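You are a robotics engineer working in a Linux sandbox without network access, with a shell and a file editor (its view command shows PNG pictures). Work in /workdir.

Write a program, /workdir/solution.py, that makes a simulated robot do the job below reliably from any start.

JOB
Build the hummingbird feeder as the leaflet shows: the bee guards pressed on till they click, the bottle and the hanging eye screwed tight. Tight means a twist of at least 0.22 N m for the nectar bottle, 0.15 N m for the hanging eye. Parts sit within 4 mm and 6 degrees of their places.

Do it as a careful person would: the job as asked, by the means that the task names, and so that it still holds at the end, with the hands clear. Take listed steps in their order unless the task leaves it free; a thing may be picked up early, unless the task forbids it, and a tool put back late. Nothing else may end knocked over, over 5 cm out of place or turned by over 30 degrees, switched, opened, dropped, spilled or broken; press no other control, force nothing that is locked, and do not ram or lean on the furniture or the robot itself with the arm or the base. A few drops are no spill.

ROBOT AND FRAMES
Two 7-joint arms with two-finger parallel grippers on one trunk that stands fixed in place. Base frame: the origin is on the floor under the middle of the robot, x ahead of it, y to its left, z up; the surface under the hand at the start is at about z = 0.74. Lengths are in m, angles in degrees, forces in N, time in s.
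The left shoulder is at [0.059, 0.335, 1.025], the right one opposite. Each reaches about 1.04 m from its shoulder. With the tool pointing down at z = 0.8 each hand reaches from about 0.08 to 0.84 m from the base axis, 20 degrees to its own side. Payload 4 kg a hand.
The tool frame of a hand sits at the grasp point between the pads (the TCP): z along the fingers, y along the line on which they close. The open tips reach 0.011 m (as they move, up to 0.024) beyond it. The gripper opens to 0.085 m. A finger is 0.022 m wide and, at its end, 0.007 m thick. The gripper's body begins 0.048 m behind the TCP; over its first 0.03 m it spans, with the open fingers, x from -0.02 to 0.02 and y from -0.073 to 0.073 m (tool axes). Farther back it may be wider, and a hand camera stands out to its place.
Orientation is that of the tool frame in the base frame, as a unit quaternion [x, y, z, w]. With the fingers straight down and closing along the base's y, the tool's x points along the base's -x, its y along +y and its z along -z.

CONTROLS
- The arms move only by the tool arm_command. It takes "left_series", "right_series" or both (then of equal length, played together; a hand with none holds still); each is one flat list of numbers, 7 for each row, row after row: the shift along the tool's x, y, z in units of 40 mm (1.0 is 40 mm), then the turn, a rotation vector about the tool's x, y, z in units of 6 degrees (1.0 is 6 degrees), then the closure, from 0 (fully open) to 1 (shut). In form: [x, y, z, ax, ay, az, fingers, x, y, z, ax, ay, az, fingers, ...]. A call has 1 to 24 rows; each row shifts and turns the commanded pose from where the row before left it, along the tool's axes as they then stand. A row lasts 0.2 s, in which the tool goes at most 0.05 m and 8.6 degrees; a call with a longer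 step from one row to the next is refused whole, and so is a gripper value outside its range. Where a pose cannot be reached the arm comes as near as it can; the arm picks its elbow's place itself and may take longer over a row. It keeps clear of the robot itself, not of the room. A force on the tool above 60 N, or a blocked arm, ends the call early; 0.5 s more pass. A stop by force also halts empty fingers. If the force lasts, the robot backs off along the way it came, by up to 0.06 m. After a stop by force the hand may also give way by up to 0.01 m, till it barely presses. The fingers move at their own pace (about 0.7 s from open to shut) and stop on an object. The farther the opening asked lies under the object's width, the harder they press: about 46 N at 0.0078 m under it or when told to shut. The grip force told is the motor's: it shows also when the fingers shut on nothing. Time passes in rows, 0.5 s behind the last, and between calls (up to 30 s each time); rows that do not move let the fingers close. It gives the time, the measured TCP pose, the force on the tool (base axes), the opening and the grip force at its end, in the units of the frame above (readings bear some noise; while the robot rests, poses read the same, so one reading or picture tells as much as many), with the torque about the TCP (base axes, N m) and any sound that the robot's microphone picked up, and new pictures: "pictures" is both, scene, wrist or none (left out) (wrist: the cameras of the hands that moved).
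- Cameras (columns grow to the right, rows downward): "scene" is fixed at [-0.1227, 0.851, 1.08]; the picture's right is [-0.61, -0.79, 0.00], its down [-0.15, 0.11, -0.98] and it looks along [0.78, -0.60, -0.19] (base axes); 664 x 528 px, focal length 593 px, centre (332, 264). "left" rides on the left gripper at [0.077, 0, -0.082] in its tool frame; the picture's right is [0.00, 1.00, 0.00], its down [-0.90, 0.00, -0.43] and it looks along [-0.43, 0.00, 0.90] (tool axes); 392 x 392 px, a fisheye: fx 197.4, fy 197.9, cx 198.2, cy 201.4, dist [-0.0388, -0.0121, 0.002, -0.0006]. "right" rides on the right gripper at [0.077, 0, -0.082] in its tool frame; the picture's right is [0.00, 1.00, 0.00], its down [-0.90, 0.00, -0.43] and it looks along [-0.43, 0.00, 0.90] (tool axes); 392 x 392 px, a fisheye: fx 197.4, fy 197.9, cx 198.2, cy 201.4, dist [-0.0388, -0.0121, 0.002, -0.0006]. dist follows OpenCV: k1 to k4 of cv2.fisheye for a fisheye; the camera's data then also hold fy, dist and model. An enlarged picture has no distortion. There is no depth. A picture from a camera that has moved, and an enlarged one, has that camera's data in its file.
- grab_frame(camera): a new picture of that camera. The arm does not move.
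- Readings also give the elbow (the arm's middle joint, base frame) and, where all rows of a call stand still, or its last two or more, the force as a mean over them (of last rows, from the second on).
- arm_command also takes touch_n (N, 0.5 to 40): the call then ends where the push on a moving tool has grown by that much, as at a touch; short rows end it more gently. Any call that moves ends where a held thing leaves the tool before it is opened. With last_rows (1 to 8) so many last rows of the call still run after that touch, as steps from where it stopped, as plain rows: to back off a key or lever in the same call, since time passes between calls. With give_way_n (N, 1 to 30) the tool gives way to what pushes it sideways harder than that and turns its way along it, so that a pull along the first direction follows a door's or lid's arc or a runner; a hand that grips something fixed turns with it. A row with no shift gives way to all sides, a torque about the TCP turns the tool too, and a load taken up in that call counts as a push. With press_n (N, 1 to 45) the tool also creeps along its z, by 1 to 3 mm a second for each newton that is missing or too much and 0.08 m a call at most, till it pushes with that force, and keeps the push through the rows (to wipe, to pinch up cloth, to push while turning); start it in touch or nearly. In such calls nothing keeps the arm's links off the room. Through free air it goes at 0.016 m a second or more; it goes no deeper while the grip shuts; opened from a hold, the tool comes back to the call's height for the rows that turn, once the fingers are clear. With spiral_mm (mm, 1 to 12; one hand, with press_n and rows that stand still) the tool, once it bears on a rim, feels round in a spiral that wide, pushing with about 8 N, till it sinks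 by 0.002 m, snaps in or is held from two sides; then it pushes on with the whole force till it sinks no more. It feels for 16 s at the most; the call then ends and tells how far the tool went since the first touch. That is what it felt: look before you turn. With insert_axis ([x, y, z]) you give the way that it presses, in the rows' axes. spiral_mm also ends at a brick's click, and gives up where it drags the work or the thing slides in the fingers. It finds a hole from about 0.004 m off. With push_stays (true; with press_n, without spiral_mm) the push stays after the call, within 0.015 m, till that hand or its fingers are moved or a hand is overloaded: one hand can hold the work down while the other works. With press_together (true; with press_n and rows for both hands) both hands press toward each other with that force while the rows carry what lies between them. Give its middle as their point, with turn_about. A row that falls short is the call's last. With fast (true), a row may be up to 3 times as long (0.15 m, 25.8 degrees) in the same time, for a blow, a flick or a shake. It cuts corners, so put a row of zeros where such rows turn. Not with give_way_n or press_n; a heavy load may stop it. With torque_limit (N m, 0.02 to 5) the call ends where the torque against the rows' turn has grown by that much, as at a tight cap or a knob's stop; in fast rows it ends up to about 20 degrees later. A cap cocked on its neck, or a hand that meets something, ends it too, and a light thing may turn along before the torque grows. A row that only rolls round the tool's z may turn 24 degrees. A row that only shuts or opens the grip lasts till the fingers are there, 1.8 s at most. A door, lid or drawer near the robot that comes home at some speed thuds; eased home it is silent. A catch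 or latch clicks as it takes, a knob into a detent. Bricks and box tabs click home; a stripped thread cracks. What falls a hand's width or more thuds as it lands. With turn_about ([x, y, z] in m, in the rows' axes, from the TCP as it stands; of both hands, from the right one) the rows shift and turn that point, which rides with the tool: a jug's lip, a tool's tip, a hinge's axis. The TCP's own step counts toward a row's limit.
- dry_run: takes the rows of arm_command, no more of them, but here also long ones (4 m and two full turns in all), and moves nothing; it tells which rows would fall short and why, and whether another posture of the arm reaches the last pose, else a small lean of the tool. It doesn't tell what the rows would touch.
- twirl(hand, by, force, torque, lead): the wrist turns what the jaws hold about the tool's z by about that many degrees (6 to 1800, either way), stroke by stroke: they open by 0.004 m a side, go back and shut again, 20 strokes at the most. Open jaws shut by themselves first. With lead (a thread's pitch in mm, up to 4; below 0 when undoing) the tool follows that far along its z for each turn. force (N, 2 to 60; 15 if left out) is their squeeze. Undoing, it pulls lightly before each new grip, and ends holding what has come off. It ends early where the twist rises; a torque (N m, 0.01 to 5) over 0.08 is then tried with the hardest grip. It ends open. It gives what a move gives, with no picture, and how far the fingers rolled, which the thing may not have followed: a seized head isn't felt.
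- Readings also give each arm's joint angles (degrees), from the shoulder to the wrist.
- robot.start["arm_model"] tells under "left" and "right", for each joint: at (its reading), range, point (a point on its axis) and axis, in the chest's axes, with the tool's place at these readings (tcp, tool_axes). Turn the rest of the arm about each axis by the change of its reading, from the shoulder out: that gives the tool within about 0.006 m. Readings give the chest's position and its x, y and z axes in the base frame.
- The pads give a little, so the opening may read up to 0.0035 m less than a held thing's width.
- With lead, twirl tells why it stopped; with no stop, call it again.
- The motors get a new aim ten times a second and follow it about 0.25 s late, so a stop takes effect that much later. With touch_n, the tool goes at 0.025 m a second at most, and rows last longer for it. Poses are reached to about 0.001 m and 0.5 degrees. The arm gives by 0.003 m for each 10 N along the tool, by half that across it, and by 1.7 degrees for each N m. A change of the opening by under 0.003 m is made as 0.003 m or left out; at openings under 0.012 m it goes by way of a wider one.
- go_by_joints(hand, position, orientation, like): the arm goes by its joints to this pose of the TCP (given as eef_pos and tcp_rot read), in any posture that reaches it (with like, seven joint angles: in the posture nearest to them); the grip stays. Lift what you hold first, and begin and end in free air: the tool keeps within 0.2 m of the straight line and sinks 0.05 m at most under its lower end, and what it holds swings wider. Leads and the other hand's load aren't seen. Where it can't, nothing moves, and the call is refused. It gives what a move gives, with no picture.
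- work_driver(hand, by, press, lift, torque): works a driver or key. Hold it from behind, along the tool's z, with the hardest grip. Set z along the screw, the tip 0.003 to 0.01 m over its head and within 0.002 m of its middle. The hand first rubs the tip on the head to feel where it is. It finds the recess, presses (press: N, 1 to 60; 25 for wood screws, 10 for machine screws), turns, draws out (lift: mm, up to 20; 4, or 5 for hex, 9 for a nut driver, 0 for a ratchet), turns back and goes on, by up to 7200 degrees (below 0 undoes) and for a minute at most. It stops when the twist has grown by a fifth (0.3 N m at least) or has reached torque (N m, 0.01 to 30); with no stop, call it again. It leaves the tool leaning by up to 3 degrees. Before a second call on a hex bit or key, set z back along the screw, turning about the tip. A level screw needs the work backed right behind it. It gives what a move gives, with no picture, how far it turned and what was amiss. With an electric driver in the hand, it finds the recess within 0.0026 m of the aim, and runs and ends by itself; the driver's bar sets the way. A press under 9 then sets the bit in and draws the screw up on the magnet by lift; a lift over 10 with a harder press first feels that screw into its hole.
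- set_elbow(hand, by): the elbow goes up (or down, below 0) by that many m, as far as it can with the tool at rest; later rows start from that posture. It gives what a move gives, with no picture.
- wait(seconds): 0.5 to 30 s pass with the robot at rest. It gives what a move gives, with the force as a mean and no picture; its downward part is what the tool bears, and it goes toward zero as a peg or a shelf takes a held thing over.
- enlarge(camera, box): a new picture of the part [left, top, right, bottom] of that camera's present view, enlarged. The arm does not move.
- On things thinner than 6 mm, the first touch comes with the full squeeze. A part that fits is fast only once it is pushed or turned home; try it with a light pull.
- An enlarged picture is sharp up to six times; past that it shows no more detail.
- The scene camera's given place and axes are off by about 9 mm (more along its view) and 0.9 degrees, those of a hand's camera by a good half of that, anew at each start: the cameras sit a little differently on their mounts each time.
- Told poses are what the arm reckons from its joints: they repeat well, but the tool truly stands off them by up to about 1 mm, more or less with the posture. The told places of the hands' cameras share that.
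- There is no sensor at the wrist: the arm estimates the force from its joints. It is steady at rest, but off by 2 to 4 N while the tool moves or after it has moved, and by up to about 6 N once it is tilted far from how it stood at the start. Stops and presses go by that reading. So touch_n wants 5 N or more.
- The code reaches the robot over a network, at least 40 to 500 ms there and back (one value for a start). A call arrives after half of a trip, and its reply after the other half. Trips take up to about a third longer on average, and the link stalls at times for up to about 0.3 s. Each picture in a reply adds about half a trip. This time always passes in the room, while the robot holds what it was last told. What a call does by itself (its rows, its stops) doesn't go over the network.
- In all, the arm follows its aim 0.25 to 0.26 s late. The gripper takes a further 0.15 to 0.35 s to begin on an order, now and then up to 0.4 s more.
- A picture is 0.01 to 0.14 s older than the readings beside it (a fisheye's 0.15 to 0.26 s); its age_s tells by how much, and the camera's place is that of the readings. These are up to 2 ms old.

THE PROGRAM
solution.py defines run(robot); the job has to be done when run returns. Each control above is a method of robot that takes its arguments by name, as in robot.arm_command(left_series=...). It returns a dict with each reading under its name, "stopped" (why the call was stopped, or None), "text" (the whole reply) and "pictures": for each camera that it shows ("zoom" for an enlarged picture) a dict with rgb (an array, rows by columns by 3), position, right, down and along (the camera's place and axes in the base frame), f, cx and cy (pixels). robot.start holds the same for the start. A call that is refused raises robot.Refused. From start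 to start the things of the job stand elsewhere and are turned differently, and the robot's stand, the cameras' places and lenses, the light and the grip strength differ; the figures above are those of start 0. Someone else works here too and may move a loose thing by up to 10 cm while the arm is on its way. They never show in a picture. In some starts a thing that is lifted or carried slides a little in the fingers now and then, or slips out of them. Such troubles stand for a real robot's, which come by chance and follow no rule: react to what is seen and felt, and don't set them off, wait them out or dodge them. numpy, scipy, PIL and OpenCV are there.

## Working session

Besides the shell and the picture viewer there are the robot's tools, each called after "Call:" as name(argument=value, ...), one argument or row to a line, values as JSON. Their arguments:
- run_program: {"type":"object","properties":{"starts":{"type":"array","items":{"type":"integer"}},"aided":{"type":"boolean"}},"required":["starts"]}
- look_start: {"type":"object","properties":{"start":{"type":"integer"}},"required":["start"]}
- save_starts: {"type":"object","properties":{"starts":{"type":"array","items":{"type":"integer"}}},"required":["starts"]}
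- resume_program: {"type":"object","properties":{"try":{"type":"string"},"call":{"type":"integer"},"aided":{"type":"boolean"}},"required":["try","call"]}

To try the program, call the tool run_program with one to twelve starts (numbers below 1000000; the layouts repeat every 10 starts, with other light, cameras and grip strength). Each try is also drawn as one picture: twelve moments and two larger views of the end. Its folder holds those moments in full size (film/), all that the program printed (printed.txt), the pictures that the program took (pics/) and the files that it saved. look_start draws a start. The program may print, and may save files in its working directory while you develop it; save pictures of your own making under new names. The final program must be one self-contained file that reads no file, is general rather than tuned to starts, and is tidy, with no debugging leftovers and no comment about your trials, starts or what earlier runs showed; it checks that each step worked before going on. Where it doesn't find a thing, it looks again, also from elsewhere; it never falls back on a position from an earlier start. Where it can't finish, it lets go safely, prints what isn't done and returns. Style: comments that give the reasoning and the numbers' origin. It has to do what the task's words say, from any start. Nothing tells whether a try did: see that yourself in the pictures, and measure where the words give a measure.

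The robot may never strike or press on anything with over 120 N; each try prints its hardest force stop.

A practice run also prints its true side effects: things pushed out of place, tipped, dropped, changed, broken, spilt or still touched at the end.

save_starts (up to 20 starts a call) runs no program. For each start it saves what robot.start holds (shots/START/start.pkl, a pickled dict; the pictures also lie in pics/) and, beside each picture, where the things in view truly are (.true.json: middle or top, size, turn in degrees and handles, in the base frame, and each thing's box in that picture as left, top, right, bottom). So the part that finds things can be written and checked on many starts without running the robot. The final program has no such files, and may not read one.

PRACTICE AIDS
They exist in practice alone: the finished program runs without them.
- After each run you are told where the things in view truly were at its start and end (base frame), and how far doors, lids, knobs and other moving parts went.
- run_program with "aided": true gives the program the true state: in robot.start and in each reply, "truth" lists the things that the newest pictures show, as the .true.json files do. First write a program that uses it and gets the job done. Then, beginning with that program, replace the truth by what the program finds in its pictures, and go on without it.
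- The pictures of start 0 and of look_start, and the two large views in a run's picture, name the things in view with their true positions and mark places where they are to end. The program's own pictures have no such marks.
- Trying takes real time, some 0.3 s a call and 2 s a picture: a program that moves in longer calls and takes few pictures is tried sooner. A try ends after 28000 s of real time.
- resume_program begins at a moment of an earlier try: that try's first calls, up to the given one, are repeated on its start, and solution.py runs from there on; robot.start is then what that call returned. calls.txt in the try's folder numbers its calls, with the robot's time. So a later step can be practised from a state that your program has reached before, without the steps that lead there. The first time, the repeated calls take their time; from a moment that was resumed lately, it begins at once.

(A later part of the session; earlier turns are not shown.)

```bash
cd /workdir; cat src/5_arm* src/6_plan*
```

```text
# -------------------------------------------------------------------- arms

class Link:
    """Passes calls to the robot and keeps its latest readings and the sounds heard."""

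    def __init__(self, robot):
        self.robot, self.readings, self.sounds = robot, robot.start, ''

    def call(self, control, **arguments):
        try:
            reply = getattr(self.robot, control)(**arguments)
        except self.robot.Refused as refusal:
            raise Trouble(f'{control} was refused: {refusal}') from None
        if 'clock' in reply:
            self.readings = reply
        self.sounds += ''.join(line for line in reply['text'].splitlines() if line.startswith('heard'))
        return reply


class Arm:
    """One arm with its hand and camera."""
    UPPER_ARM, FOREARM, HAND = 0.4208, 0.3144, 0.3095   # between the joints of robot.start['arm_model']
    FULL_OPENING = 0.0855

    def __init__(self, link, name):
        self.link, self.name = link, name
        self.side = 1 if name == 'left' else -1
        self.shoulder = np.array([0.059, 0.335 * self.side, 1.025])
        self.goal = self.pose        # rows are steps from the commanded pose, so it is reckoned along
        self.asked = self.FULL_OPENING
        self.load = self.hold = None   # the part in the fingers, and its pose in the tool's frame
        self.grasp = None              # how the fingers are set round a part, until they are clear of it again
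        self.mount = np.zeros(6)
        self.fisheye = View(link.readings['pictures'][name], self.pose, self.opening, self.mount)

    def read(self, name):
        return np.array(self.link.readings[f'{self.name}_{name}'], float)

    @property
    def pose(self):
        return Pose(self.read('eef_pos'), Rotation.from_quat(self.read('tcp_rot')).as_matrix())

    @property
    def opening(self):
        return float(self.read('opening'))

    @property
    def twist(self):
        """The angle of the last joint."""
        return self.read('joint angles')[6]

    def holds(self, grip):
        """Whether the fingers press on something that wide; the pads give by up to 3.5 mm."""
        return self.read('finger_force') > 4 and -4 < self.opening / MM - grip.width < 3

    def cloud(self):
        """Points on the hand and on its load, in the tool's frame."""
        points = hand_points(round(max(self.opening, self.asked) / MM))
        return np.vstack([points, self.hold(self.load.kind.shape.corners)]) if self.load else points

    def heading(self, point):
        return azimuth(point - self.shoulder)

    def posture(self, pose):
        """With the elbow up: the wrist's place and its three joint angles, counted as on the left arm."""
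        wrist = pose.p - self.HAND * pose.axis
        span = np.linalg.norm(wrist - self.shoulder)
        bend = np.arccos(min(1, max(-1, (self.FOREARM ** 2 + span ** 2 - self.UPPER_ARM ** 2)
                                    / (2 * self.FOREARM * span))))
        pitch = np.degrees(np.arccos((wrist[2] - self.shoulder[2]) / span) + bend)
        M = spin((0, -pitch, 0)) @ spin(-UP * self.heading(wrist)) @ pose.R * [-1, -1, 1]
        j6 = np.copysign(np.degrees(np.arccos(min(1, max(-1, M[2, 2])))), M[0, 2])
        # In a straight wrist only the sum of joints 5 and 7 counts.
        j5 = np.degrees(np.arctan(M[1, 2] / (M[0, 2] or 1e-9))) * min(1, abs(j6) / 20)
        twist = np.degrees(np.arctan2(M[1, 0] - M[0, 1], M[0, 0] + M[1, 1]))
        return wrist, j5, j6, nearest(twist - j5, 0)

    def strain(self, *poses):
        """0 if all poses are easy, 1 at the edge of what the arm can do, infinite beyond it."""
        ease = 1
        for pose in poses:
            wrist, j5, j6, j7 = self.posture(pose)
            span = np.linalg.norm(wrist - self.shoulder)
            # The arm is straight at 0.735 m, joints 6 and 7 end at 117 and 175, and the trunk has to be cleared.
            ease = min(ease, (0.722 - span) / 0.08, (span - 0.3) / 0.06, (110 - abs(j6)) / 25,
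                       (160 - max(abs(j7), abs(j5 + j7))) / 70,
                       (np.hypot(*wrist[:2]) - 0.29) / 0.06, (self.side * wrist[1] + 0.25) / 0.1)
            if ease < 0:
                return np.inf
        return 1 - ease

    def between(self, start, end):
        """Poses a row apart from start to end, rolling the way that the wrist can go."""
        ends = []
        for pose in (start, end):
            wrist, j5, _, j7 = self.posture(pose)
            lean = swing(-UP, pose.axis)
            roll = nearest(azimuth((spin(-lean) @ pose.R)[:, 0]), self.heading(wrist) - j5 - j7)
            ends.append(np.array([*pose.p, *lean[:2], roll]))
        change = ends[1] - ends[0]
        count = int(max(np.linalg.norm(change[:3]) / 0.042, np.linalg.norm(change[3:]) / 7.5)) + 1
        return [Pose(x[:3], spin((x[3], x[4], 0)) @ aim(x[5])) for x in np.linspace(*ends, count + 1)]

    def rows(self, poses, step=0.048, turn=8.4):
        """The rows, each a shift and a turn, that lead from the commanded pose through these."""
        rows = []
        for start, end in zip([self.goal, *poses], poses):
            move = start.inverse() @ end
            vector = turn_of(move.R)
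            count = int(max(np.linalg.norm(move.p) / step, np.linalg.norm(vector) / turn)) + 1
            rows += [np.append(spin(-vector * k / count) @ move.p, vector) / count for k in range(count)]
        return rows

    def series(self, rows):
        closure = 1 - self.asked / self.FULL_OPENING
        units = [0.04] * 3 + [6] * 3
        return {f'{self.name}_series': [round(float(x), 6) for row in rows for x in (*(row / units), closure)]}

    def reaches(self, poses):
        """Whether the arm, from its present posture, can follow these poses."""
        every = len(poses) // 22 + 1
        rows = self.rows(poses[::-every][::-1], 4, 360)
        return 'fall short' not in self.link.call('dry_run', **self.series(rows))['text']

    def play(self, rows, **options):
        """Plays the rows, and tells whether the touch asked for ended them."""
        for first in range(0, len(rows), 24):
            start, some = self.goal, rows[first:first + 24]
            reply = self.link.call('arm_command', **self.series(some), **options)
            for row in some:
                self.goal = self.goal @ Pose(row[:3], spin(row[3:]))
            if reply['stopped'] and "on the row's line" in reply['stopped']:
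                line = self.goal.p - start.p
                self.goal = Pose(start.p + line * (line @ (self.pose.p - start.p)) / (line @ line), self.goal.R)
                return True
            if reply['stopped'] or 'out of reach' in reply['text']:
                self.goal = self.pose
                raise Trouble(reply['stopped'] or f'the {self.name} hand fell short')
        return False

    def glide(self, *poses, step=0.048):
        """Moves through free air. The next move makes up for the error that friction leaves in this one."""
        self.play(self.rows(poses, step) + [np.zeros(6)])
        if not self.goal.near(self.pose, 0.008, 4):
            self.relax()
            raise Trouble(f'the {self.name} hand was held up')
        self.goal = self.pose

    def feel(self, end, slack, step=0.0049):
        """Goes to the pose until it touches something, and tells whether it came within the slack of it.

        The force estimate is off by up to 4 N on the move, so a touch that comes too early is tried twice.
        """
        line = end.p - self.goal.p
        for _ in range(2):
            self.play(self.rows([end], step), touch_n=6)
            if (end.p - self.pose.p) @ line < slack * np.linalg.norm(line):
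                return True
        return False

    def push(self, shift):
        """Shifts the commanded pose; against something firm the arm gives, by about 1 mm for 1.4 N."""
        self.play(self.rows([self.goal + shift]))

    def relax(self):
        """Takes all force off the tool, so that it does not jump when the fingers open."""
        self.play(self.rows([self.pose]))

    def roll(self, by, lead=0.0, rate=23):
        """Turns about the tool's z, by so much a row at the most, following a thread of that pitch."""
        count = int(abs(by) / rate) + 1
        self.play([np.array([0, 0, lead * by / 360, 0, 0, by]) / count] * count)

    def grip(self, opening):
        self.asked = opening
        self.play([np.zeros(6)])

    def jump(self, pose):
        """Goes to the pose by the joints, into the posture with the elbow up."""
        wrist, j5, j6, j7 = self.posture(pose)
        like = [-self.side * self.heading(wrist), 30, 0, 90, self.side * j5, j6, self.side * j7]
        reply = self.link.call('go_by_joints', hand=self.name, position=pose.p.tolist(), like=[float(x) for x in like],
                               orientation=Rotation.from_matrix(pose.R).as_quat().tolist())
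        self.goal = self.pose if reply['stopped'] else pose
        if reply['stopped']:
            raise Trouble(reply['stopped'])

    def viewpoint(self, point, side, tilt, distance):
        """The tool's pose from which the camera looks straight at the point."""
        R = aim(side, tilt)
        return Pose(point - R @ (np.array([0.077, 0, -0.082]) + distance * np.array([-0.43, 0, 0.9])), R)

    def picture(self, box=None):
        """A new view from this hand: the whole fisheye picture, or that box of it enlarged."""
        if box is None:
            picture = self.link.call('grab_frame', camera=self.name)['pictures'][self.name]
        else:
            picture = self.link.call('enlarge', camera=self.name, box=[int(x) for x in box])['pictures']['zoom']
        return View(picture, self.pose, self.opening, self.mount)

    def look(self, point, radius):
        """A view of that ball, enlarged if it lies within 50 degrees of the lens's axis."""
        self.fisheye.mount(self.mount)
        point = (self.fisheye.tool @ self.pose.inverse())(point)
        pixel, half = self.fisheye.project(point), max(radius * self.fisheye.scale(point), 28)
        if np.linalg.norm(pixel - self.fisheye.middle) + 1.2 * half > 170:
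            return self.picture()
        return self.picture(np.rint([*(pixel - half), *(pixel + half)]))


# ---------------------------------------------------------------- planning

HOVER = 0.06   # from this far over a grasp, the camera sees the part between the open fingers


@dataclass
class Grasp:
    arm: Arm
    part: Part
    grip: Grip
    tool: Pose
    cost: float
    style: tuple = ()    # grasps of one style differ only by a turn about the part's axis
    goal: Pose = None    # where the part goes from there ...
    seat: Pose = None    # ... and, if that is on the feeder, the same in the base's frame

    @cached_property
    def hold(self):
        return self.tool.inverse() @ self.part.pose

    @property
    def tilt(self):
        return round(float(np.degrees(np.arctan2(self.tool.R[2, 0], -self.tool.R[2, 2]))))


def pads_at(contact, side, tilt, depth, width):
    """The tool's pose that centres the pads on the contact point, with their lowest corner so far under it."""
    R, slope, sign = aim(side, tilt), np.tan(np.radians(max(abs(tilt), 0.01))), np.copysign(1, tilt)
    # At the height of the contact a pad, 22 mm wide, reaches this far behind and ahead of its corner.
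    behind = depth * slope
    ahead = min(depth / slope, 0.022 * np.hypot(1, slope) - behind)
    corner = contact - UP * depth - level(side) * sign * (ahead - behind) / 2
    return Pose(corner + R @ [0.011 * sign, 0, -fingertip(width)], R)


def withdrawn(tool, kind):
    """Where the fingers are clear of that kind of part: straight up, or back along themselves if they lie flat."""
    return tool + (UP * 0.04 if tool.lean > 140 else -tool.axis * (0.035 + kind.shape.radius / 2))


class Planner:
    """Chooses grasps, places and ways that the arms can reach and that keep clear of everything."""

    def __init__(self, room, fitter, helper):
        self.room, self.fitter, self.helper = room, fitter, helper   # the fitter is the arm that mounts the parts
        self.random, self.doubt = np.random.default_rng(0), 0

    def whim(self):
        """A random cost that grows with each failure, so that the next try goes about it differently."""
        return min(0.3 * self.doubt, 1.2) * self.random.random()

    def crowding(self, *parts):
        """A function that tells the cost of how near the hand comes to things other than these parts."""
        tiers = [(cost, self.room.relief(margin, self.room.others(*parts)))
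                 for margin, cost in ((0.012, 0), (0.005, 0.25), (0.0025, 1))]

        def cost(opening, *tools):
            points = np.vstack([tool(hand_points(opening)) for tool in tools])
            return next((cost for cost, relief in tiers if self.room.headroom(relief, points) > 0), np.inf)
        return cost

    def route(self, arm, end):
        """Poses that lead straight up, in an arch over everything on the way, and straight down to the end."""
        poses, cloud = arm.between(arm.goal, end), arm.cloud()
        # The margin exceeds half the step between the poses. The floor clears a lying bottle that was not seen.
        relief = np.maximum(self.room.relief(0.028, self.room.others(arm.load)), TABLE + 0.046)
        heights = np.array([pose.p[2] + max(0, 0.014 - self.room.headroom(relief, pose(cloud))) for pose in poses])
        for _ in range(len(poses) ** 2):
            heights[1:-1] = np.maximum(heights[1:-1], (heights[:-2] + heights[2:]) / 2)
        poses = [Pose(pose.p * FLAT + UP * height, pose.R) for pose, height in zip(poses, heights)]
        return poses + [end] * int(heights[-1] > end.p[2] + MM)

    def raised(self, arm, pose):
        """The pose, raised as far as needed to keep the hand well clear."""
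        relief = self.room.relief(0.03, self.room.others(arm.load))
        return pose + UP * max(0, 0.02 - self.room.headroom(relief, pose(arm.cloud())))

    def vantage(self, arm, point, distance):
        """An easy pose from which to look down on the point."""
        poses = [self.raised(arm, arm.viewpoint(point, arm.heading(point) + side, tilt, distance))
                 for side in (0, -40, 40) for tilt in (25, 5, 45)]
        return min(poses, key=lambda pose: arm.strain(pose) + self.whim())

    def grasps(self, arm, part, more_tilts):
        pose, floor, grip = part.pose, part.floor, part.kind.upright
        if pose.lean < 20:
            grips, sides, tilts = [grip], pose.yaw + grip.first + np.arange(0, 360, grip.step), grip.tilts + more_tilts
        else:
            # The fingers close across the axis and lean so that they end up leaning as much the other way.
            grips, tilts = part.kind.lying, (45, 57, 35, 20, 0, -15, -30)
            sides = azimuth(pose.axis) + np.arange(0, 360, 180 if pose.lean < 170 else 30)
        for grip, (k, side), (rank, tilt) in product(grips, enumerate(sides), enumerate(tilts)):
            # A ring is taken by its left and right wall in turn, which keeps the perch's spokes out of the way.
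            contact = pose(UP * grip.at * MM) - (-1) ** k * grip.aside * MM * level(side - 90)
            square = pads_at(contact, side, tilt, min(grip.depth * MM, contact[2] - floor - MM), grip.width * MM)
            for bank in grip.banks:
                tool = square.turned(level(side) * bank, contact)
                elsewhere = not arm.goal.near(tool + UP * HOVER, 0.02, 10)
                cost = (0.15 * rank + grips.index(grip) + abs(bank) / 5 + arm.strain(tool, tool + UP * (HOVER + 0.01))
                        + elsewhere * (0.4 + self.whim()))
                if cost < np.inf:
                    yield Grasp(arm, part, grip, tool, cost, (tilt, bank, k % 2, grip))

    def choose(self, arms, parts, onward, more_tilts=()):
        """The best grasp of one of these parts, counting the cost of the best goal that onward() gives for it."""
        options = [grasp for arm in arms for part in parts for grasp in self.grasps(arm, part, more_tilts)]
        crowding = {part: self.crowding(part) for part in parts}
        own = {part: self.room.relief(0.003, [part]) for part in parts}
        best, ahead = None, {}
        for grasp in sorted(options, key=lambda grasp: grasp.cost):
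            if best and grasp.cost > best.cost:
                break
            points = hand_points(grasp.grip.wide)
            if self.room.headroom(own[grasp.part], grasp.tool(points[points[:, 2] < -0.047])) < 0:
                continue
            grasp.cost += crowding[grasp.part](grasp.grip.wide, grasp.tool)
            style = (grasp.arm, grasp.style)
            if grasp.cost < np.inf and style not in ahead:
                ahead[style] = onward(grasp, crowding[grasp.part], best.cost - grasp.cost if best else np.inf)
            grasp.cost += ahead.get(style, 0)
            if grasp.cost < (best.cost if best else np.inf):
                best = grasp
        return best if best and onward(best, crowding[best.part]) < np.inf else None

    def next_move(self, parts):
        """Takes one of the parts to the feeder, or else to where that can be done. Some failures ask for the latter."""
        upright = [part for part in parts if part.pose.lean < 20]
        return self.choose([self.fitter], upright, self.onto_feeder) or self.relocation(parts)

    def relocation(self, parts):
        """Takes one of the parts to a free place, with either hand and leaning far out if need be."""
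        for part in sorted(parts, key=lambda part: apart(part.middle, self.fitter.shoulder) + 0.3 * self.whim()):
            grasp = self.choose([self.fitter, self.helper], [part], self.onto_table, (32, 45, 55))
            if grasp:
                return grasp
        return None

    def in_place(self, parts):
        return self.choose([self.fitter], parts, lambda *_: 0)

    def berth(self, distance=0.64):
        """Where the feeder stands once it is drawn to within that distance of the fitter's shoulder."""
        place = self.room.one(BASE_KIND).pose.p
        return place - level(self.fitter.heading(place)) * max(0, apart(place, self.fitter.shoulder) - distance)

    def off_berth(self, points):
        """How far the points lie outside the ring, where the feeder stands or is to stand."""
        places = np.linspace(self.room.one(BASE_KIND).pose.p, self.berth(), 4)
        return np.linalg.norm((points[:, None] - places) * FLAT, axis=-1).min(axis=1) - RING_RADIUS

    def in_berth(self, part):
        # The bottle can be taken from one direction only, and then wants room for a finger.
        return part.floor < TABLE + 0.005 and self.off_berth(part.points).min() < (0.03 if part.kind is BOTTLE_KIND else 0.01)

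    def free_seats(self, kind):
        """The places on the base that still want a part of that kind."""
        places = [POST_CIRCLE * level(72 * k) for k in range(5)] if kind.count == 5 else [np.zeros(3)]
        return [Pose(place + UP * kind.fitting.seat * MM) for place in places
                if all(apart(place, part.seat.p) > 0.02 for part in self.room.mounted(kind))]

    def onto_feeder(self, grasp, crowding, limit=np.inf):
        """Gives the grasp its best seat, and tells the cost of that if it is under the limit."""
        arm, kind, base = grasp.arm, grasp.part.kind, self.room.one(BASE_KIND).pose
        fitting, best = kind.fitting, limit
        low, high = (UP * (height - fitting.seat) * MM for height in (fitting.entered - 4, fitting.clear + 10))
        for place in self.free_seats(kind):
            # Spokes go in line with the posts, and a petal points outward; the other parts may face any way.
            for turn in range(0, 360, 72 if kind.shape.period == 72 else 15):
                seat = Pose(place.p, spin(UP * turn))
                tool = base @ seat @ grasp.hold.inverse()
                cost = arm.strain(tool + low, tool + high) + self.whim()
                if cost < best:
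                    cost += crowding(fitting.release, tool + low)
                if cost < best:
                    best, grasp.seat, grasp.goal = cost, seat, base @ seat
        return best if best < limit else np.inf

    def spots(self, arm, part):
        """The best free places on the table for that part to stand, each with its cost."""
        room, radius = self.room, np.linalg.norm(part.kind.shape.corners * FLAT, axis=1).max()
        places = room.grid(12).reshape(-1, 3)
        gap, edge = (cv2.distanceTransform(np.uint8(mask), cv2.DIST_L2, 5)[room.cells(places)] * room.CELL - radius
                     for mask in (room.relief(0, room.others(part)) < TABLE + MM, room.top))
        from_fitter, from_arm, from_part = (np.linalg.norm((places - point) * FLAT, axis=1)
                                            for point in (self.fitter.shoulder, arm.shoulder, part.middle))
        # With its fingers straight down a hand reaches 0.66 m from its shoulder; tilting them adds to that.
        reach = 0.66 + Arm.HAND * np.sin(np.radians(part.kind.upright.tilts[0]))
        good = (gap > 0.015) & (edge > 0.04) & (self.off_berth(places) > radius + 0.04) & (from_fitter < reach)
        tall = part.kind.shape.middle[2]   # a tall part is in the way of the hand farther off
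        cost = (np.abs(from_fitter - 0.56) / 0.25 + np.maximum(from_arm - 0.62, 0) / 0.1 + from_part / 0.6
                + ramp(-gap, -0.06 - tall, -0.015) * (1 + 25 * tall) + ramp(-edge, -0.11, -0.04))
        spots = []
        for entry in sorted(zip(cost[good], places[good]), key=lambda entry: entry[0]):
            if len(spots) < 16 and all(apart(entry[1], place) > 0.045 for _, place in spots):
                spots.append(entry)
        return spots

    def righting(self, grip, pose, crowding):
        """The cost of standing a part up where it lies at that pose, for the arm that does it more easily."""
        side, tilt = azimuth(-pose.axis), 45 if pose.lean < 95 else 57
        before = pads_at(pose(UP * grip.at * MM), side, tilt, grip.depth * MM, grip.width * MM)
        after = Pose(pose.p * FLAT + UP * TABLE, spin(swing(pose.axis, UP)) @ pose.R) @ pose.inverse() @ before
        cost = min(arm.strain(before, before + UP * HOVER, after) for arm in (self.fitter, self.helper))
        return cost + crowding(grip.wide, before, after) if cost < np.inf else cost

    def onto_table(self, grasp, crowding, limit=np.inf):
        """Gives the grasp a goal on the table from which the fitter can go on, and tells the cost of that."""
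        arm, part, best = grasp.arm, grasp.part, limit
        shape, axis = part.kind.shape, part.pose.axis
        lean = np.degrees(np.arctan2(-axis @ level(grasp.tool.yaw), axis[2]))
        lean = np.copysign(180, grasp.tilt) if abs(lean) > 170 else lean
        # A part on its head is righted in two goes. One that cannot be righted is laid so that it can be.
        ways = [(0, lean if abs(lean) < 110 else np.copysign(100, lean))] + [(4, 0)] * int(20 < abs(lean) < 170)
        stances = [(cost, shape.lying_as(aim(side, grasp.tilt - turn) @ grasp.hold.R, np.zeros(3), TABLE))
                   for cost, turn in ways for side in range(0, 360, 20)]
        stances = [(cost, goal, goal @ grasp.hold.inverse()) for cost, goal in stances]
        stances = [entry for entry in stances if entry[2](hand_points(grasp.grip.wide))[:, 2].min() > TABLE]
        near = self.room.relief(0.01, self.room.others(part))
        for (place_cost, place), (way_cost, goal, tool) in product(self.spots(arm, part), stances):
            goal, tool, cost = goal + place * FLAT, tool + place * FLAT, place_cost + way_cost + self.whim()
            if cost < best:
                cost += arm.strain(tool, tool + UP * HOVER, withdrawn(tool, part.kind))
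            if cost < best and goal.lean > 20:
                cost += self.righting(part.kind.lying[0], goal, crowding)
            if cost < best:
                cost += crowding(grasp.grip.wide, tool, withdrawn(tool, part.kind))
            if cost < best and self.room.headroom(near, goal(shape.corners)) > -MM:
                best, grasp.seat, grasp.goal = cost, None, goal
        return best if best < limit else np.inf

    def anchor(self, arm, kind):
        """The best grasp of a mounted part of that kind by which to hold the whole feeder."""
        grip, centre, options = kind.anchor, self.room.one(BASE_KIND).pose.p, []
        for part in self.room.mounted(kind):
            contact, crowding = part.pose(UP * grip.at * MM), self.crowding(part)
            sides = [azimuth(centre - contact)] if kind.count > 1 else arm.heading(centre) + np.arange(-60, 61, 12)
            for side, (rank, tilt) in product(sides, enumerate(grip.tilts)):
                tool = pads_at(contact, side, tilt, grip.depth * MM, grip.width * MM)
                tools = (tool, withdrawn(tool, kind))
                cost = (0.5 * rank + abs(nearest(side - arm.heading(centre), 0)) / 90 + arm.strain(*tools)
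                        + crowding(grip.wide, *tools) + self.whim())
                options.append(Grasp(arm, part, grip, tool, cost))
        best = min(options, key=lambda grasp: grasp.cost)
        return best if best.cost < np.inf else None
```

```bash
cd /workdir; sed -n 1,330p src/7_job.py
```

```text
# ---------------------------------------------------------------- handling

class Hands:
    """Finding, taking and putting down. The left hand mounts; the right one fetches from afar and holds."""
    # Four enlargements that together cover the table in front of a hand, in fisheye pixels.
    TILES = [(79, 116, 208, 253), (93, 43, 207, 134), (188, 116, 318, 253), (190, 43, 304, 134)]

    def __init__(self, robot):
        self.link, self.room = Link(robot), Room()
        self.left, self.right = Arm(self.link, 'left'), Arm(self.link, 'right')
        self.plan = Planner(self.room, self.left, self.right)

    @property
    def base(self):
        return self.room.one(BASE_KIND)

    def go(self, arm, end):
        if arm.goal.near(end, 0.015, 12):
            if not arm.goal.near(end, 0.0025, 2):
                arm.glide(end)
            return
        way = self.plan.route(arm, end)
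        if not arm.reaches(way):
            # A stop in free air, with the elbow up and the wrist unwound, opens most ways.
            hub = Pose(np.array([0.46, 0.33 * arm.side, 1.05]), aim(0, 10))
            ways = [self.plan.route(arm, hub)] + [[arm.goal + UP * rise] for rise in (0.25, 0.15, 0.08)]
            way = next(filter(arm.reaches, ways), None)
            if way:
                arm.glide(*way)
                arm.jump(hub)
            way = self.plan.route(arm, end)
            if not arm.reaches(way):
                raise Trouble(f'the {arm.name} hand finds no way')
        arm.glide(*way)

    def park(self, arm):
        self.go(arm, Pose(np.array([0.4, 0.56 * arm.side, 1.0]), aim(20 * arm.side)))

    def travel(self, arm, end):
        """Goes there once the other hand, unless it holds something, is out of the way."""
        other = self.right if arm is self.left else self.left
        if other.grasp is None:
            self.park(other)
        self.go(arm, end)

    def scan(self, arm):
        return [arm.picture(box) for box in self.TILES] + [arm.picture()]

    def take_in(self, views):
        for view in views:
            self.room.chart(view)
        for view in sorted(views, key=lambda view: view.lens is not None):   # the sharp ones first
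            self.room.notice(view)

    def survey(self):
        """Maps the table and corrects the places of both hand cameras."""
        self.room.forget()
        self.left.jump(lookout(0.5, 0.42))
        self.right.jump(lookout(0.5, -0.2))
        views = {arm: self.scan(arm) for arm in (self.left, self.right)}
        self.take_in(views[self.left] + views[self.right])
        self.calibrate(self.right)
        self.travel(self.left, lookout(0.5, 0.14))
        views[self.left] += self.scan(self.left)
        self.take_in(views[self.left][-5:])
        self.calibrate(self.left)
        self.room.forget()
        for arm, seen in views.items():
            for view in seen:
                view.mount(arm.mount)
        self.take_in(views[self.left] + views[self.right])
        self.find(BASE_KIND)
        self.base.seat = Pose(np.zeros(3))

    def calibrate(self, arm):
        """Sees one flat part from near and far and from opposite sides; only the true mount makes them agree."""
        marks = [part for part in self.room.loose(FLOWER_KIND) + self.room.loose(GASKET_KIND) if part.pose.lean < 20]
        marks.sort(key=lambda part: abs(apart(part.middle, arm.shoulder) - 0.5) + 0.08 * (part.kind is GASKET_KIND))
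        for mark in marks:
            shape, heading = mark.kind.shape, arm.heading(mark.middle)
            poses = [self.plan.raised(arm, arm.viewpoint(mark.middle + aside * level(heading), heading + side, 0, far))
                     for side, far, aside in ((-90, 0.27, 0.05), (-90, 0.15, 0), (90, 0.15, 0), (90, 0.27, -0.07))]
            if arm.strain(*poses) == np.inf:
                continue
            views = [arm.look(mark.middle, 0.06)]
            for pose in poses:
                self.go(arm, pose)
                views.append(arm.look(mark.middle, 0.04))
            # An error along the camera's axis makes the mark look higher or lower than it is.
            turns, spread = range(0, 72, 12) if shape.period else (0,), [0.02, 0.02, 0.015, 0, 0, 15]
            fits = [fit(view, shape, mark.pose, 0.022, turns, spread) for view in views]
            fits, mount = [found for found in fits if found.support > 0.45], arm.mount
            if len(fits) < 4:
                self.room.notice(arm.picture())
                continue
            pose = Pose(fits[-1].pose.p * FLAT + UP * mark.floor, fits[-1].pose.R)
            for _ in range(3):
                mount, pose, miss = calibrate([found.edges for found in fits], pose, mount)
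                fits = [fit(found.edges.view, shape, pose, 0.003) for found in fits]
                fits = [found for found in fits if found.support > 0.4]
                if len(fits) < 4:
                    break
            if len(fits) >= 4 and miss < 1.5:
                arm.mount = mount
                return
        raise Trouble(f'the {arm.name} camera could not be checked')

    def find(self, kind):
        """The loose parts of that kind. If none is known, both hands look over the table from ever new places."""
        for x, y in product((0.52, 0.63), (0.14, 0.45, -0.15, -0.4)):
            if self.room.loose(kind):
                break
            arm = self.left if y > 0 else self.right
            self.travel(arm, lookout(x, y + 0.08 * self.plan.whim()))
            self.take_in(self.scan(arm))
        parts = self.room.loose(kind)
        if not parts:
            raise Trouble(f'no {kind.name} is to be seen')
        return [part for part in parts if part.floor > TABLE + 0.005] or parts   # first what lies on the feeder

    def overlook(self, point):
        """Looks at that place and round it from higher up."""
        arm = self.left if apart(point, self.left.shoulder) < apart(point, self.right.shoulder) + 0.2 else self.right
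        self.travel(arm, self.plan.vantage(arm, point, 0.3))
        if apart(point, self.base.pose.p) < 0.2:
            self.track(arm)
        self.room.notice(arm.look(point, 0.14))
        self.room.notice(arm.picture())

    def locate(self, arm, reach=0.012):
        """Finds the feeder in a new picture, by its ring once that is on, and tells whether it did."""
        guide = (self.room.mounted(RING_KIND) or [self.base])[0]
        view = arm.look(guide.middle, guide.kind.shape.radius + reach)
        if arm.load:
            view.hide(arm.load.kind.shape, arm.pose @ arm.hold)
        for part in self.room.mounted(BOTTLE_KIND, MOAT_KIND):
            view.hidden |= view.paint(part.kind.shape.pieces, part.pose, 2)
        found = fit(view, guide.kind.shape, guide.pose, reach, range(-36, 36, 6))
        if found.support < 0.45 or found.seen < 40:
            return False
        self.room.move_base(found.pose @ guide.seat.inverse())
        return True

    def track(self, arm):
        """Finds the feeder from where the hand is, or else from higher up and as far off as it may have been moved."""
        if not self.locate(arm):
            self.go(arm, self.plan.vantage(arm, self.base.middle, 0.3))
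            self.locate(arm, 0.11)
            if not self.locate(arm, 0.02):
                raise Trouble('the feeder is not where it was')

    def confirm(self, arm, part):
        """Measures the part from close by, and notes whatever else has changed round it."""
        kind = part.kind
        if part.floor > TABLE + 0.005:
            self.track(arm)
        self.room.notice(arm.picture())
        if part in self.room.parts:
            view = arm.look(part.middle, kind.shape.radius + 0.015)
            if part.seat is not None:
                found = fit(view, kind.face(part.pose), part.pose, 0.004, range(-90, 90, 15))
            else:
                # A long part that lies half under the hand could be taken the wrong way round afresh.
                known = fit(view, kind.shape, part.pose, 0.01) if kind.leans[0] and part.pose.lean > 20 else Fit(None)
                found = identify(view, kind, view.project(part.middle), part.floor, 0.012, known)
            if found.support > 0.4:
                part.pose, part.sharpness = found.pose, view.scale(part.middle)
                return
            if part.seat is None:
                self.room.parts.remove(part)
        raise Trouble(f'the {kind.name} is not where it was seen')

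    def take(self, parts, decide):
        """Takes one of the parts as decide() plans it, before and after a close look. Gives the grasp, or None."""
        grasp = decide(parts)
        for _ in range(4):
            if grasp is None:
                return None
            arm, part, planned = grasp.arm, grasp.part, grasp.tool
            arm.asked = grasp.grip.wide * MM
            self.travel(arm, planned + UP * HOVER)
            self.confirm(arm, part)
            grasp = decide([part])
            if grasp and grasp.arm is arm and grasp.tool.near(planned, 0.012, 12):
                self.close(grasp, grasp.tool + UP * HOVER)
                arm.load, arm.hold = part, arm.pose.inverse() @ part.pose
                arm.hold.p[1] = grasp.hold.p[1]   # the fingers centre it
                return grasp
        raise Trouble(f'the {part.kind.name} looks different each time')

    def close(self, grasp, start):
        """Feels its way from the start to the grasp and shuts the fingers."""
        arm, name = grasp.arm, grasp.part.kind.name
        arm.asked = grasp.grip.wide * MM
        self.travel(arm, start)
        if abs(arm.opening - arm.asked) > 0.004:
            arm.grip(arm.asked)
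        arm.grasp = grasp
        if not arm.feel(grasp.tool, 0.003):
            raise Trouble(f'the fingers met something on their way to the {name}')
        arm.grip(grasp.grip.tight * MM)
        if not arm.holds(grasp.grip):
            raise Trouble(f'the fingers missed the {name}')

    def let_go(self, arm):
        """Opens the fingers and draws them back."""
        grip, part = arm.grasp.grip, arm.grasp.part
        on_feeder = part.seat is not None and grip is part.kind.upright
        arm.relax()
        arm.load = None
        arm.grip((part.kind.fitting.release if on_feeder else grip.wide) * MM)
        arm.grasp = None
        arm.glide(withdrawn(arm.goal, part.kind))

    def set_down(self, grasp):
        arm, part = grasp.arm, grasp.part
        tool = grasp.goal @ arm.hold.inverse()
        self.travel(arm, tool + UP * 0.015)
        arm.feel(tool + -UP * 0.004, 0.007, 0.004)
        lean = min(part.kind.leans, key=lambda lean: abs(lean - grasp.goal.lean))
        yaw = azimuth(grasp.goal.axis) if lean else grasp.goal.yaw
        part.pose, part.sharpness = part.kind.shape.resting(grasp.goal(part.kind.shape.middle), TABLE, lean, yaw), 0
        self.let_go(arm)

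    def free(self, arm):
        """Gets the hand empty and clear, whatever it was doing. A loose part goes back on the table."""
        part = arm.load
        if part and part.seat is None:
            if not arm.holds(arm.grasp.grip):
                self.room.parts.remove(part)   # it fell, and has to be found anew
                arm.load = None
            else:
                part.pose = arm.pose @ arm.hold
                grasp = Grasp(arm, part, arm.grasp.grip, arm.pose, 0)
                if self.plan.onto_table(grasp, self.plan.crowding(part)) < np.inf:
                    return self.set_down(grasp)
                arm.feel(arm.goal + -UP * (part.floor - TABLE + 0.005), np.inf)
                part.pose = arm.pose @ arm.hold
        if arm.grasp:
            self.let_go(arm)

    def recover(self):
        """Frees both hands and looks at the place where the step went wrong."""
        busy = min((self.left, self.right), key=lambda arm: (arm.grasp is None, arm.pose.p[2]))
        place = busy.pose.p * FLAT + UP * TABLE
        for arm in (self.right, self.left):
            for _ in range(4):
                with suppress(Trouble):
                    self.free(arm)
                    break
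        if self.left.grasp is None and self.right.grasp is None and self.room.mounted(BASE_KIND):
            with suppress(Trouble):
                self.overlook(place)


def lookout(x, y):
    return Pose(np.array([x, y, 1.04]), aim(0, 25))


# --------------------------------------------------------------------- job

@dataclass(frozen=True)
class Thread:
    pitch: float
    angle: float     # from the first touch to the seat
    twist: float     # N m aimed at
    steps: tuple     # degrees between two readings, far from that twist and near it
    anchor: Kind     # the part by which the other hand holds the feeder


# The arm's torque readings scatter by 0.1 N m, so both twists lie that much twice over above what is asked.
# Held by a guard the feeder gives some 70 degrees for each N m; held by the bottle it is far stiffer.
THREADS = {BOTTLE_KIND: Thread(0.003, 720, 0.5, (5, 2), GUARD_KIND),
           EYE_KIND: Thread(0.001, 1440, 0.38, (1.5, 0.5), BOTTLE_KIND)}


class Job(Hands):
    PATIENCE = 9   # failures in a row before it gives up
    NUDGES = [(0, 0), (0, 0), (1.3, 0), (-1.3, 0), (0, 1.3), (0, -1.3)]   # mm, for a part that stands on the rim

    def build(self):
        """Works through the leaflet, and gives the kinds of part that are not done."""
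        steps = [(BASE_KIND, self.begin), (RING_KIND, self.fit_ring), (GASKET_KIND, self.fit_gasket),
                 (FLOWER_KIND, self.fit_flower), (GUARD_KIND, self.fit_guard), (BOTTLE_KIND, self.fit_bottle),
                 (MOAT_KIND, self.fit_moat), (EYE_KIND, self.fit_eye)]
        for index, (kind, step) in enumerate(steps):
            while sum(part.done for part in self.room.mounted(kind)) < kind.count:
                try:
                    step()
                    self.plan.doubt = 0
                except Trouble as trouble:
                    print(f'{kind.name}: {trouble}')
                    self.plan.doubt += 1
                    self.recover()
                    if self.plan.doubt >= self.PATIENCE or self.left.grasp or self.right.grasp:
                        return [kind for kind, _ in steps[index:]]
        return []

    def begin(self):
        self.survey()
        self.base.done = True

    def relocate(self, parts):
        """Moves one of these parts to a free place on the table."""
        grasp = self.take(parts, self.plan.relocation)
        if grasp is None:
            raise Trouble('a part that is in the way cannot be moved')
        self.set_down(grasp)

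    def fetch(self, kind):
        """Gets a part of that kind into the left hand, upright and fit for a seat, and gives the grasp."""
        for _ in range(6):
            parts = self.find(kind)
            grasp = self.take(parts, self.plan.next_move)
            if grasp is None:   # they are hemmed in
                self.relocate([other for other in self.room.loose() for part in parts if other not in parts
                               and apart(other.middle, part.middle) < other.kind.shape.radius + 0.1])
            elif grasp.seat is None:
                self.set_down(grasp)
            else:
                return grasp
        raise Trouble('it cannot be brought to the feeder')

    def make_room(self):
        """Clears the table where the feeder stands and where it is to stand, as far out as its ring."""
        for _ in range(8):
            parts = [part for part in self.room.loose() if part.kind is not RING_KIND and self.plan.in_berth(part)]
            if not parts:
                return
            self.relocate(parts)
```

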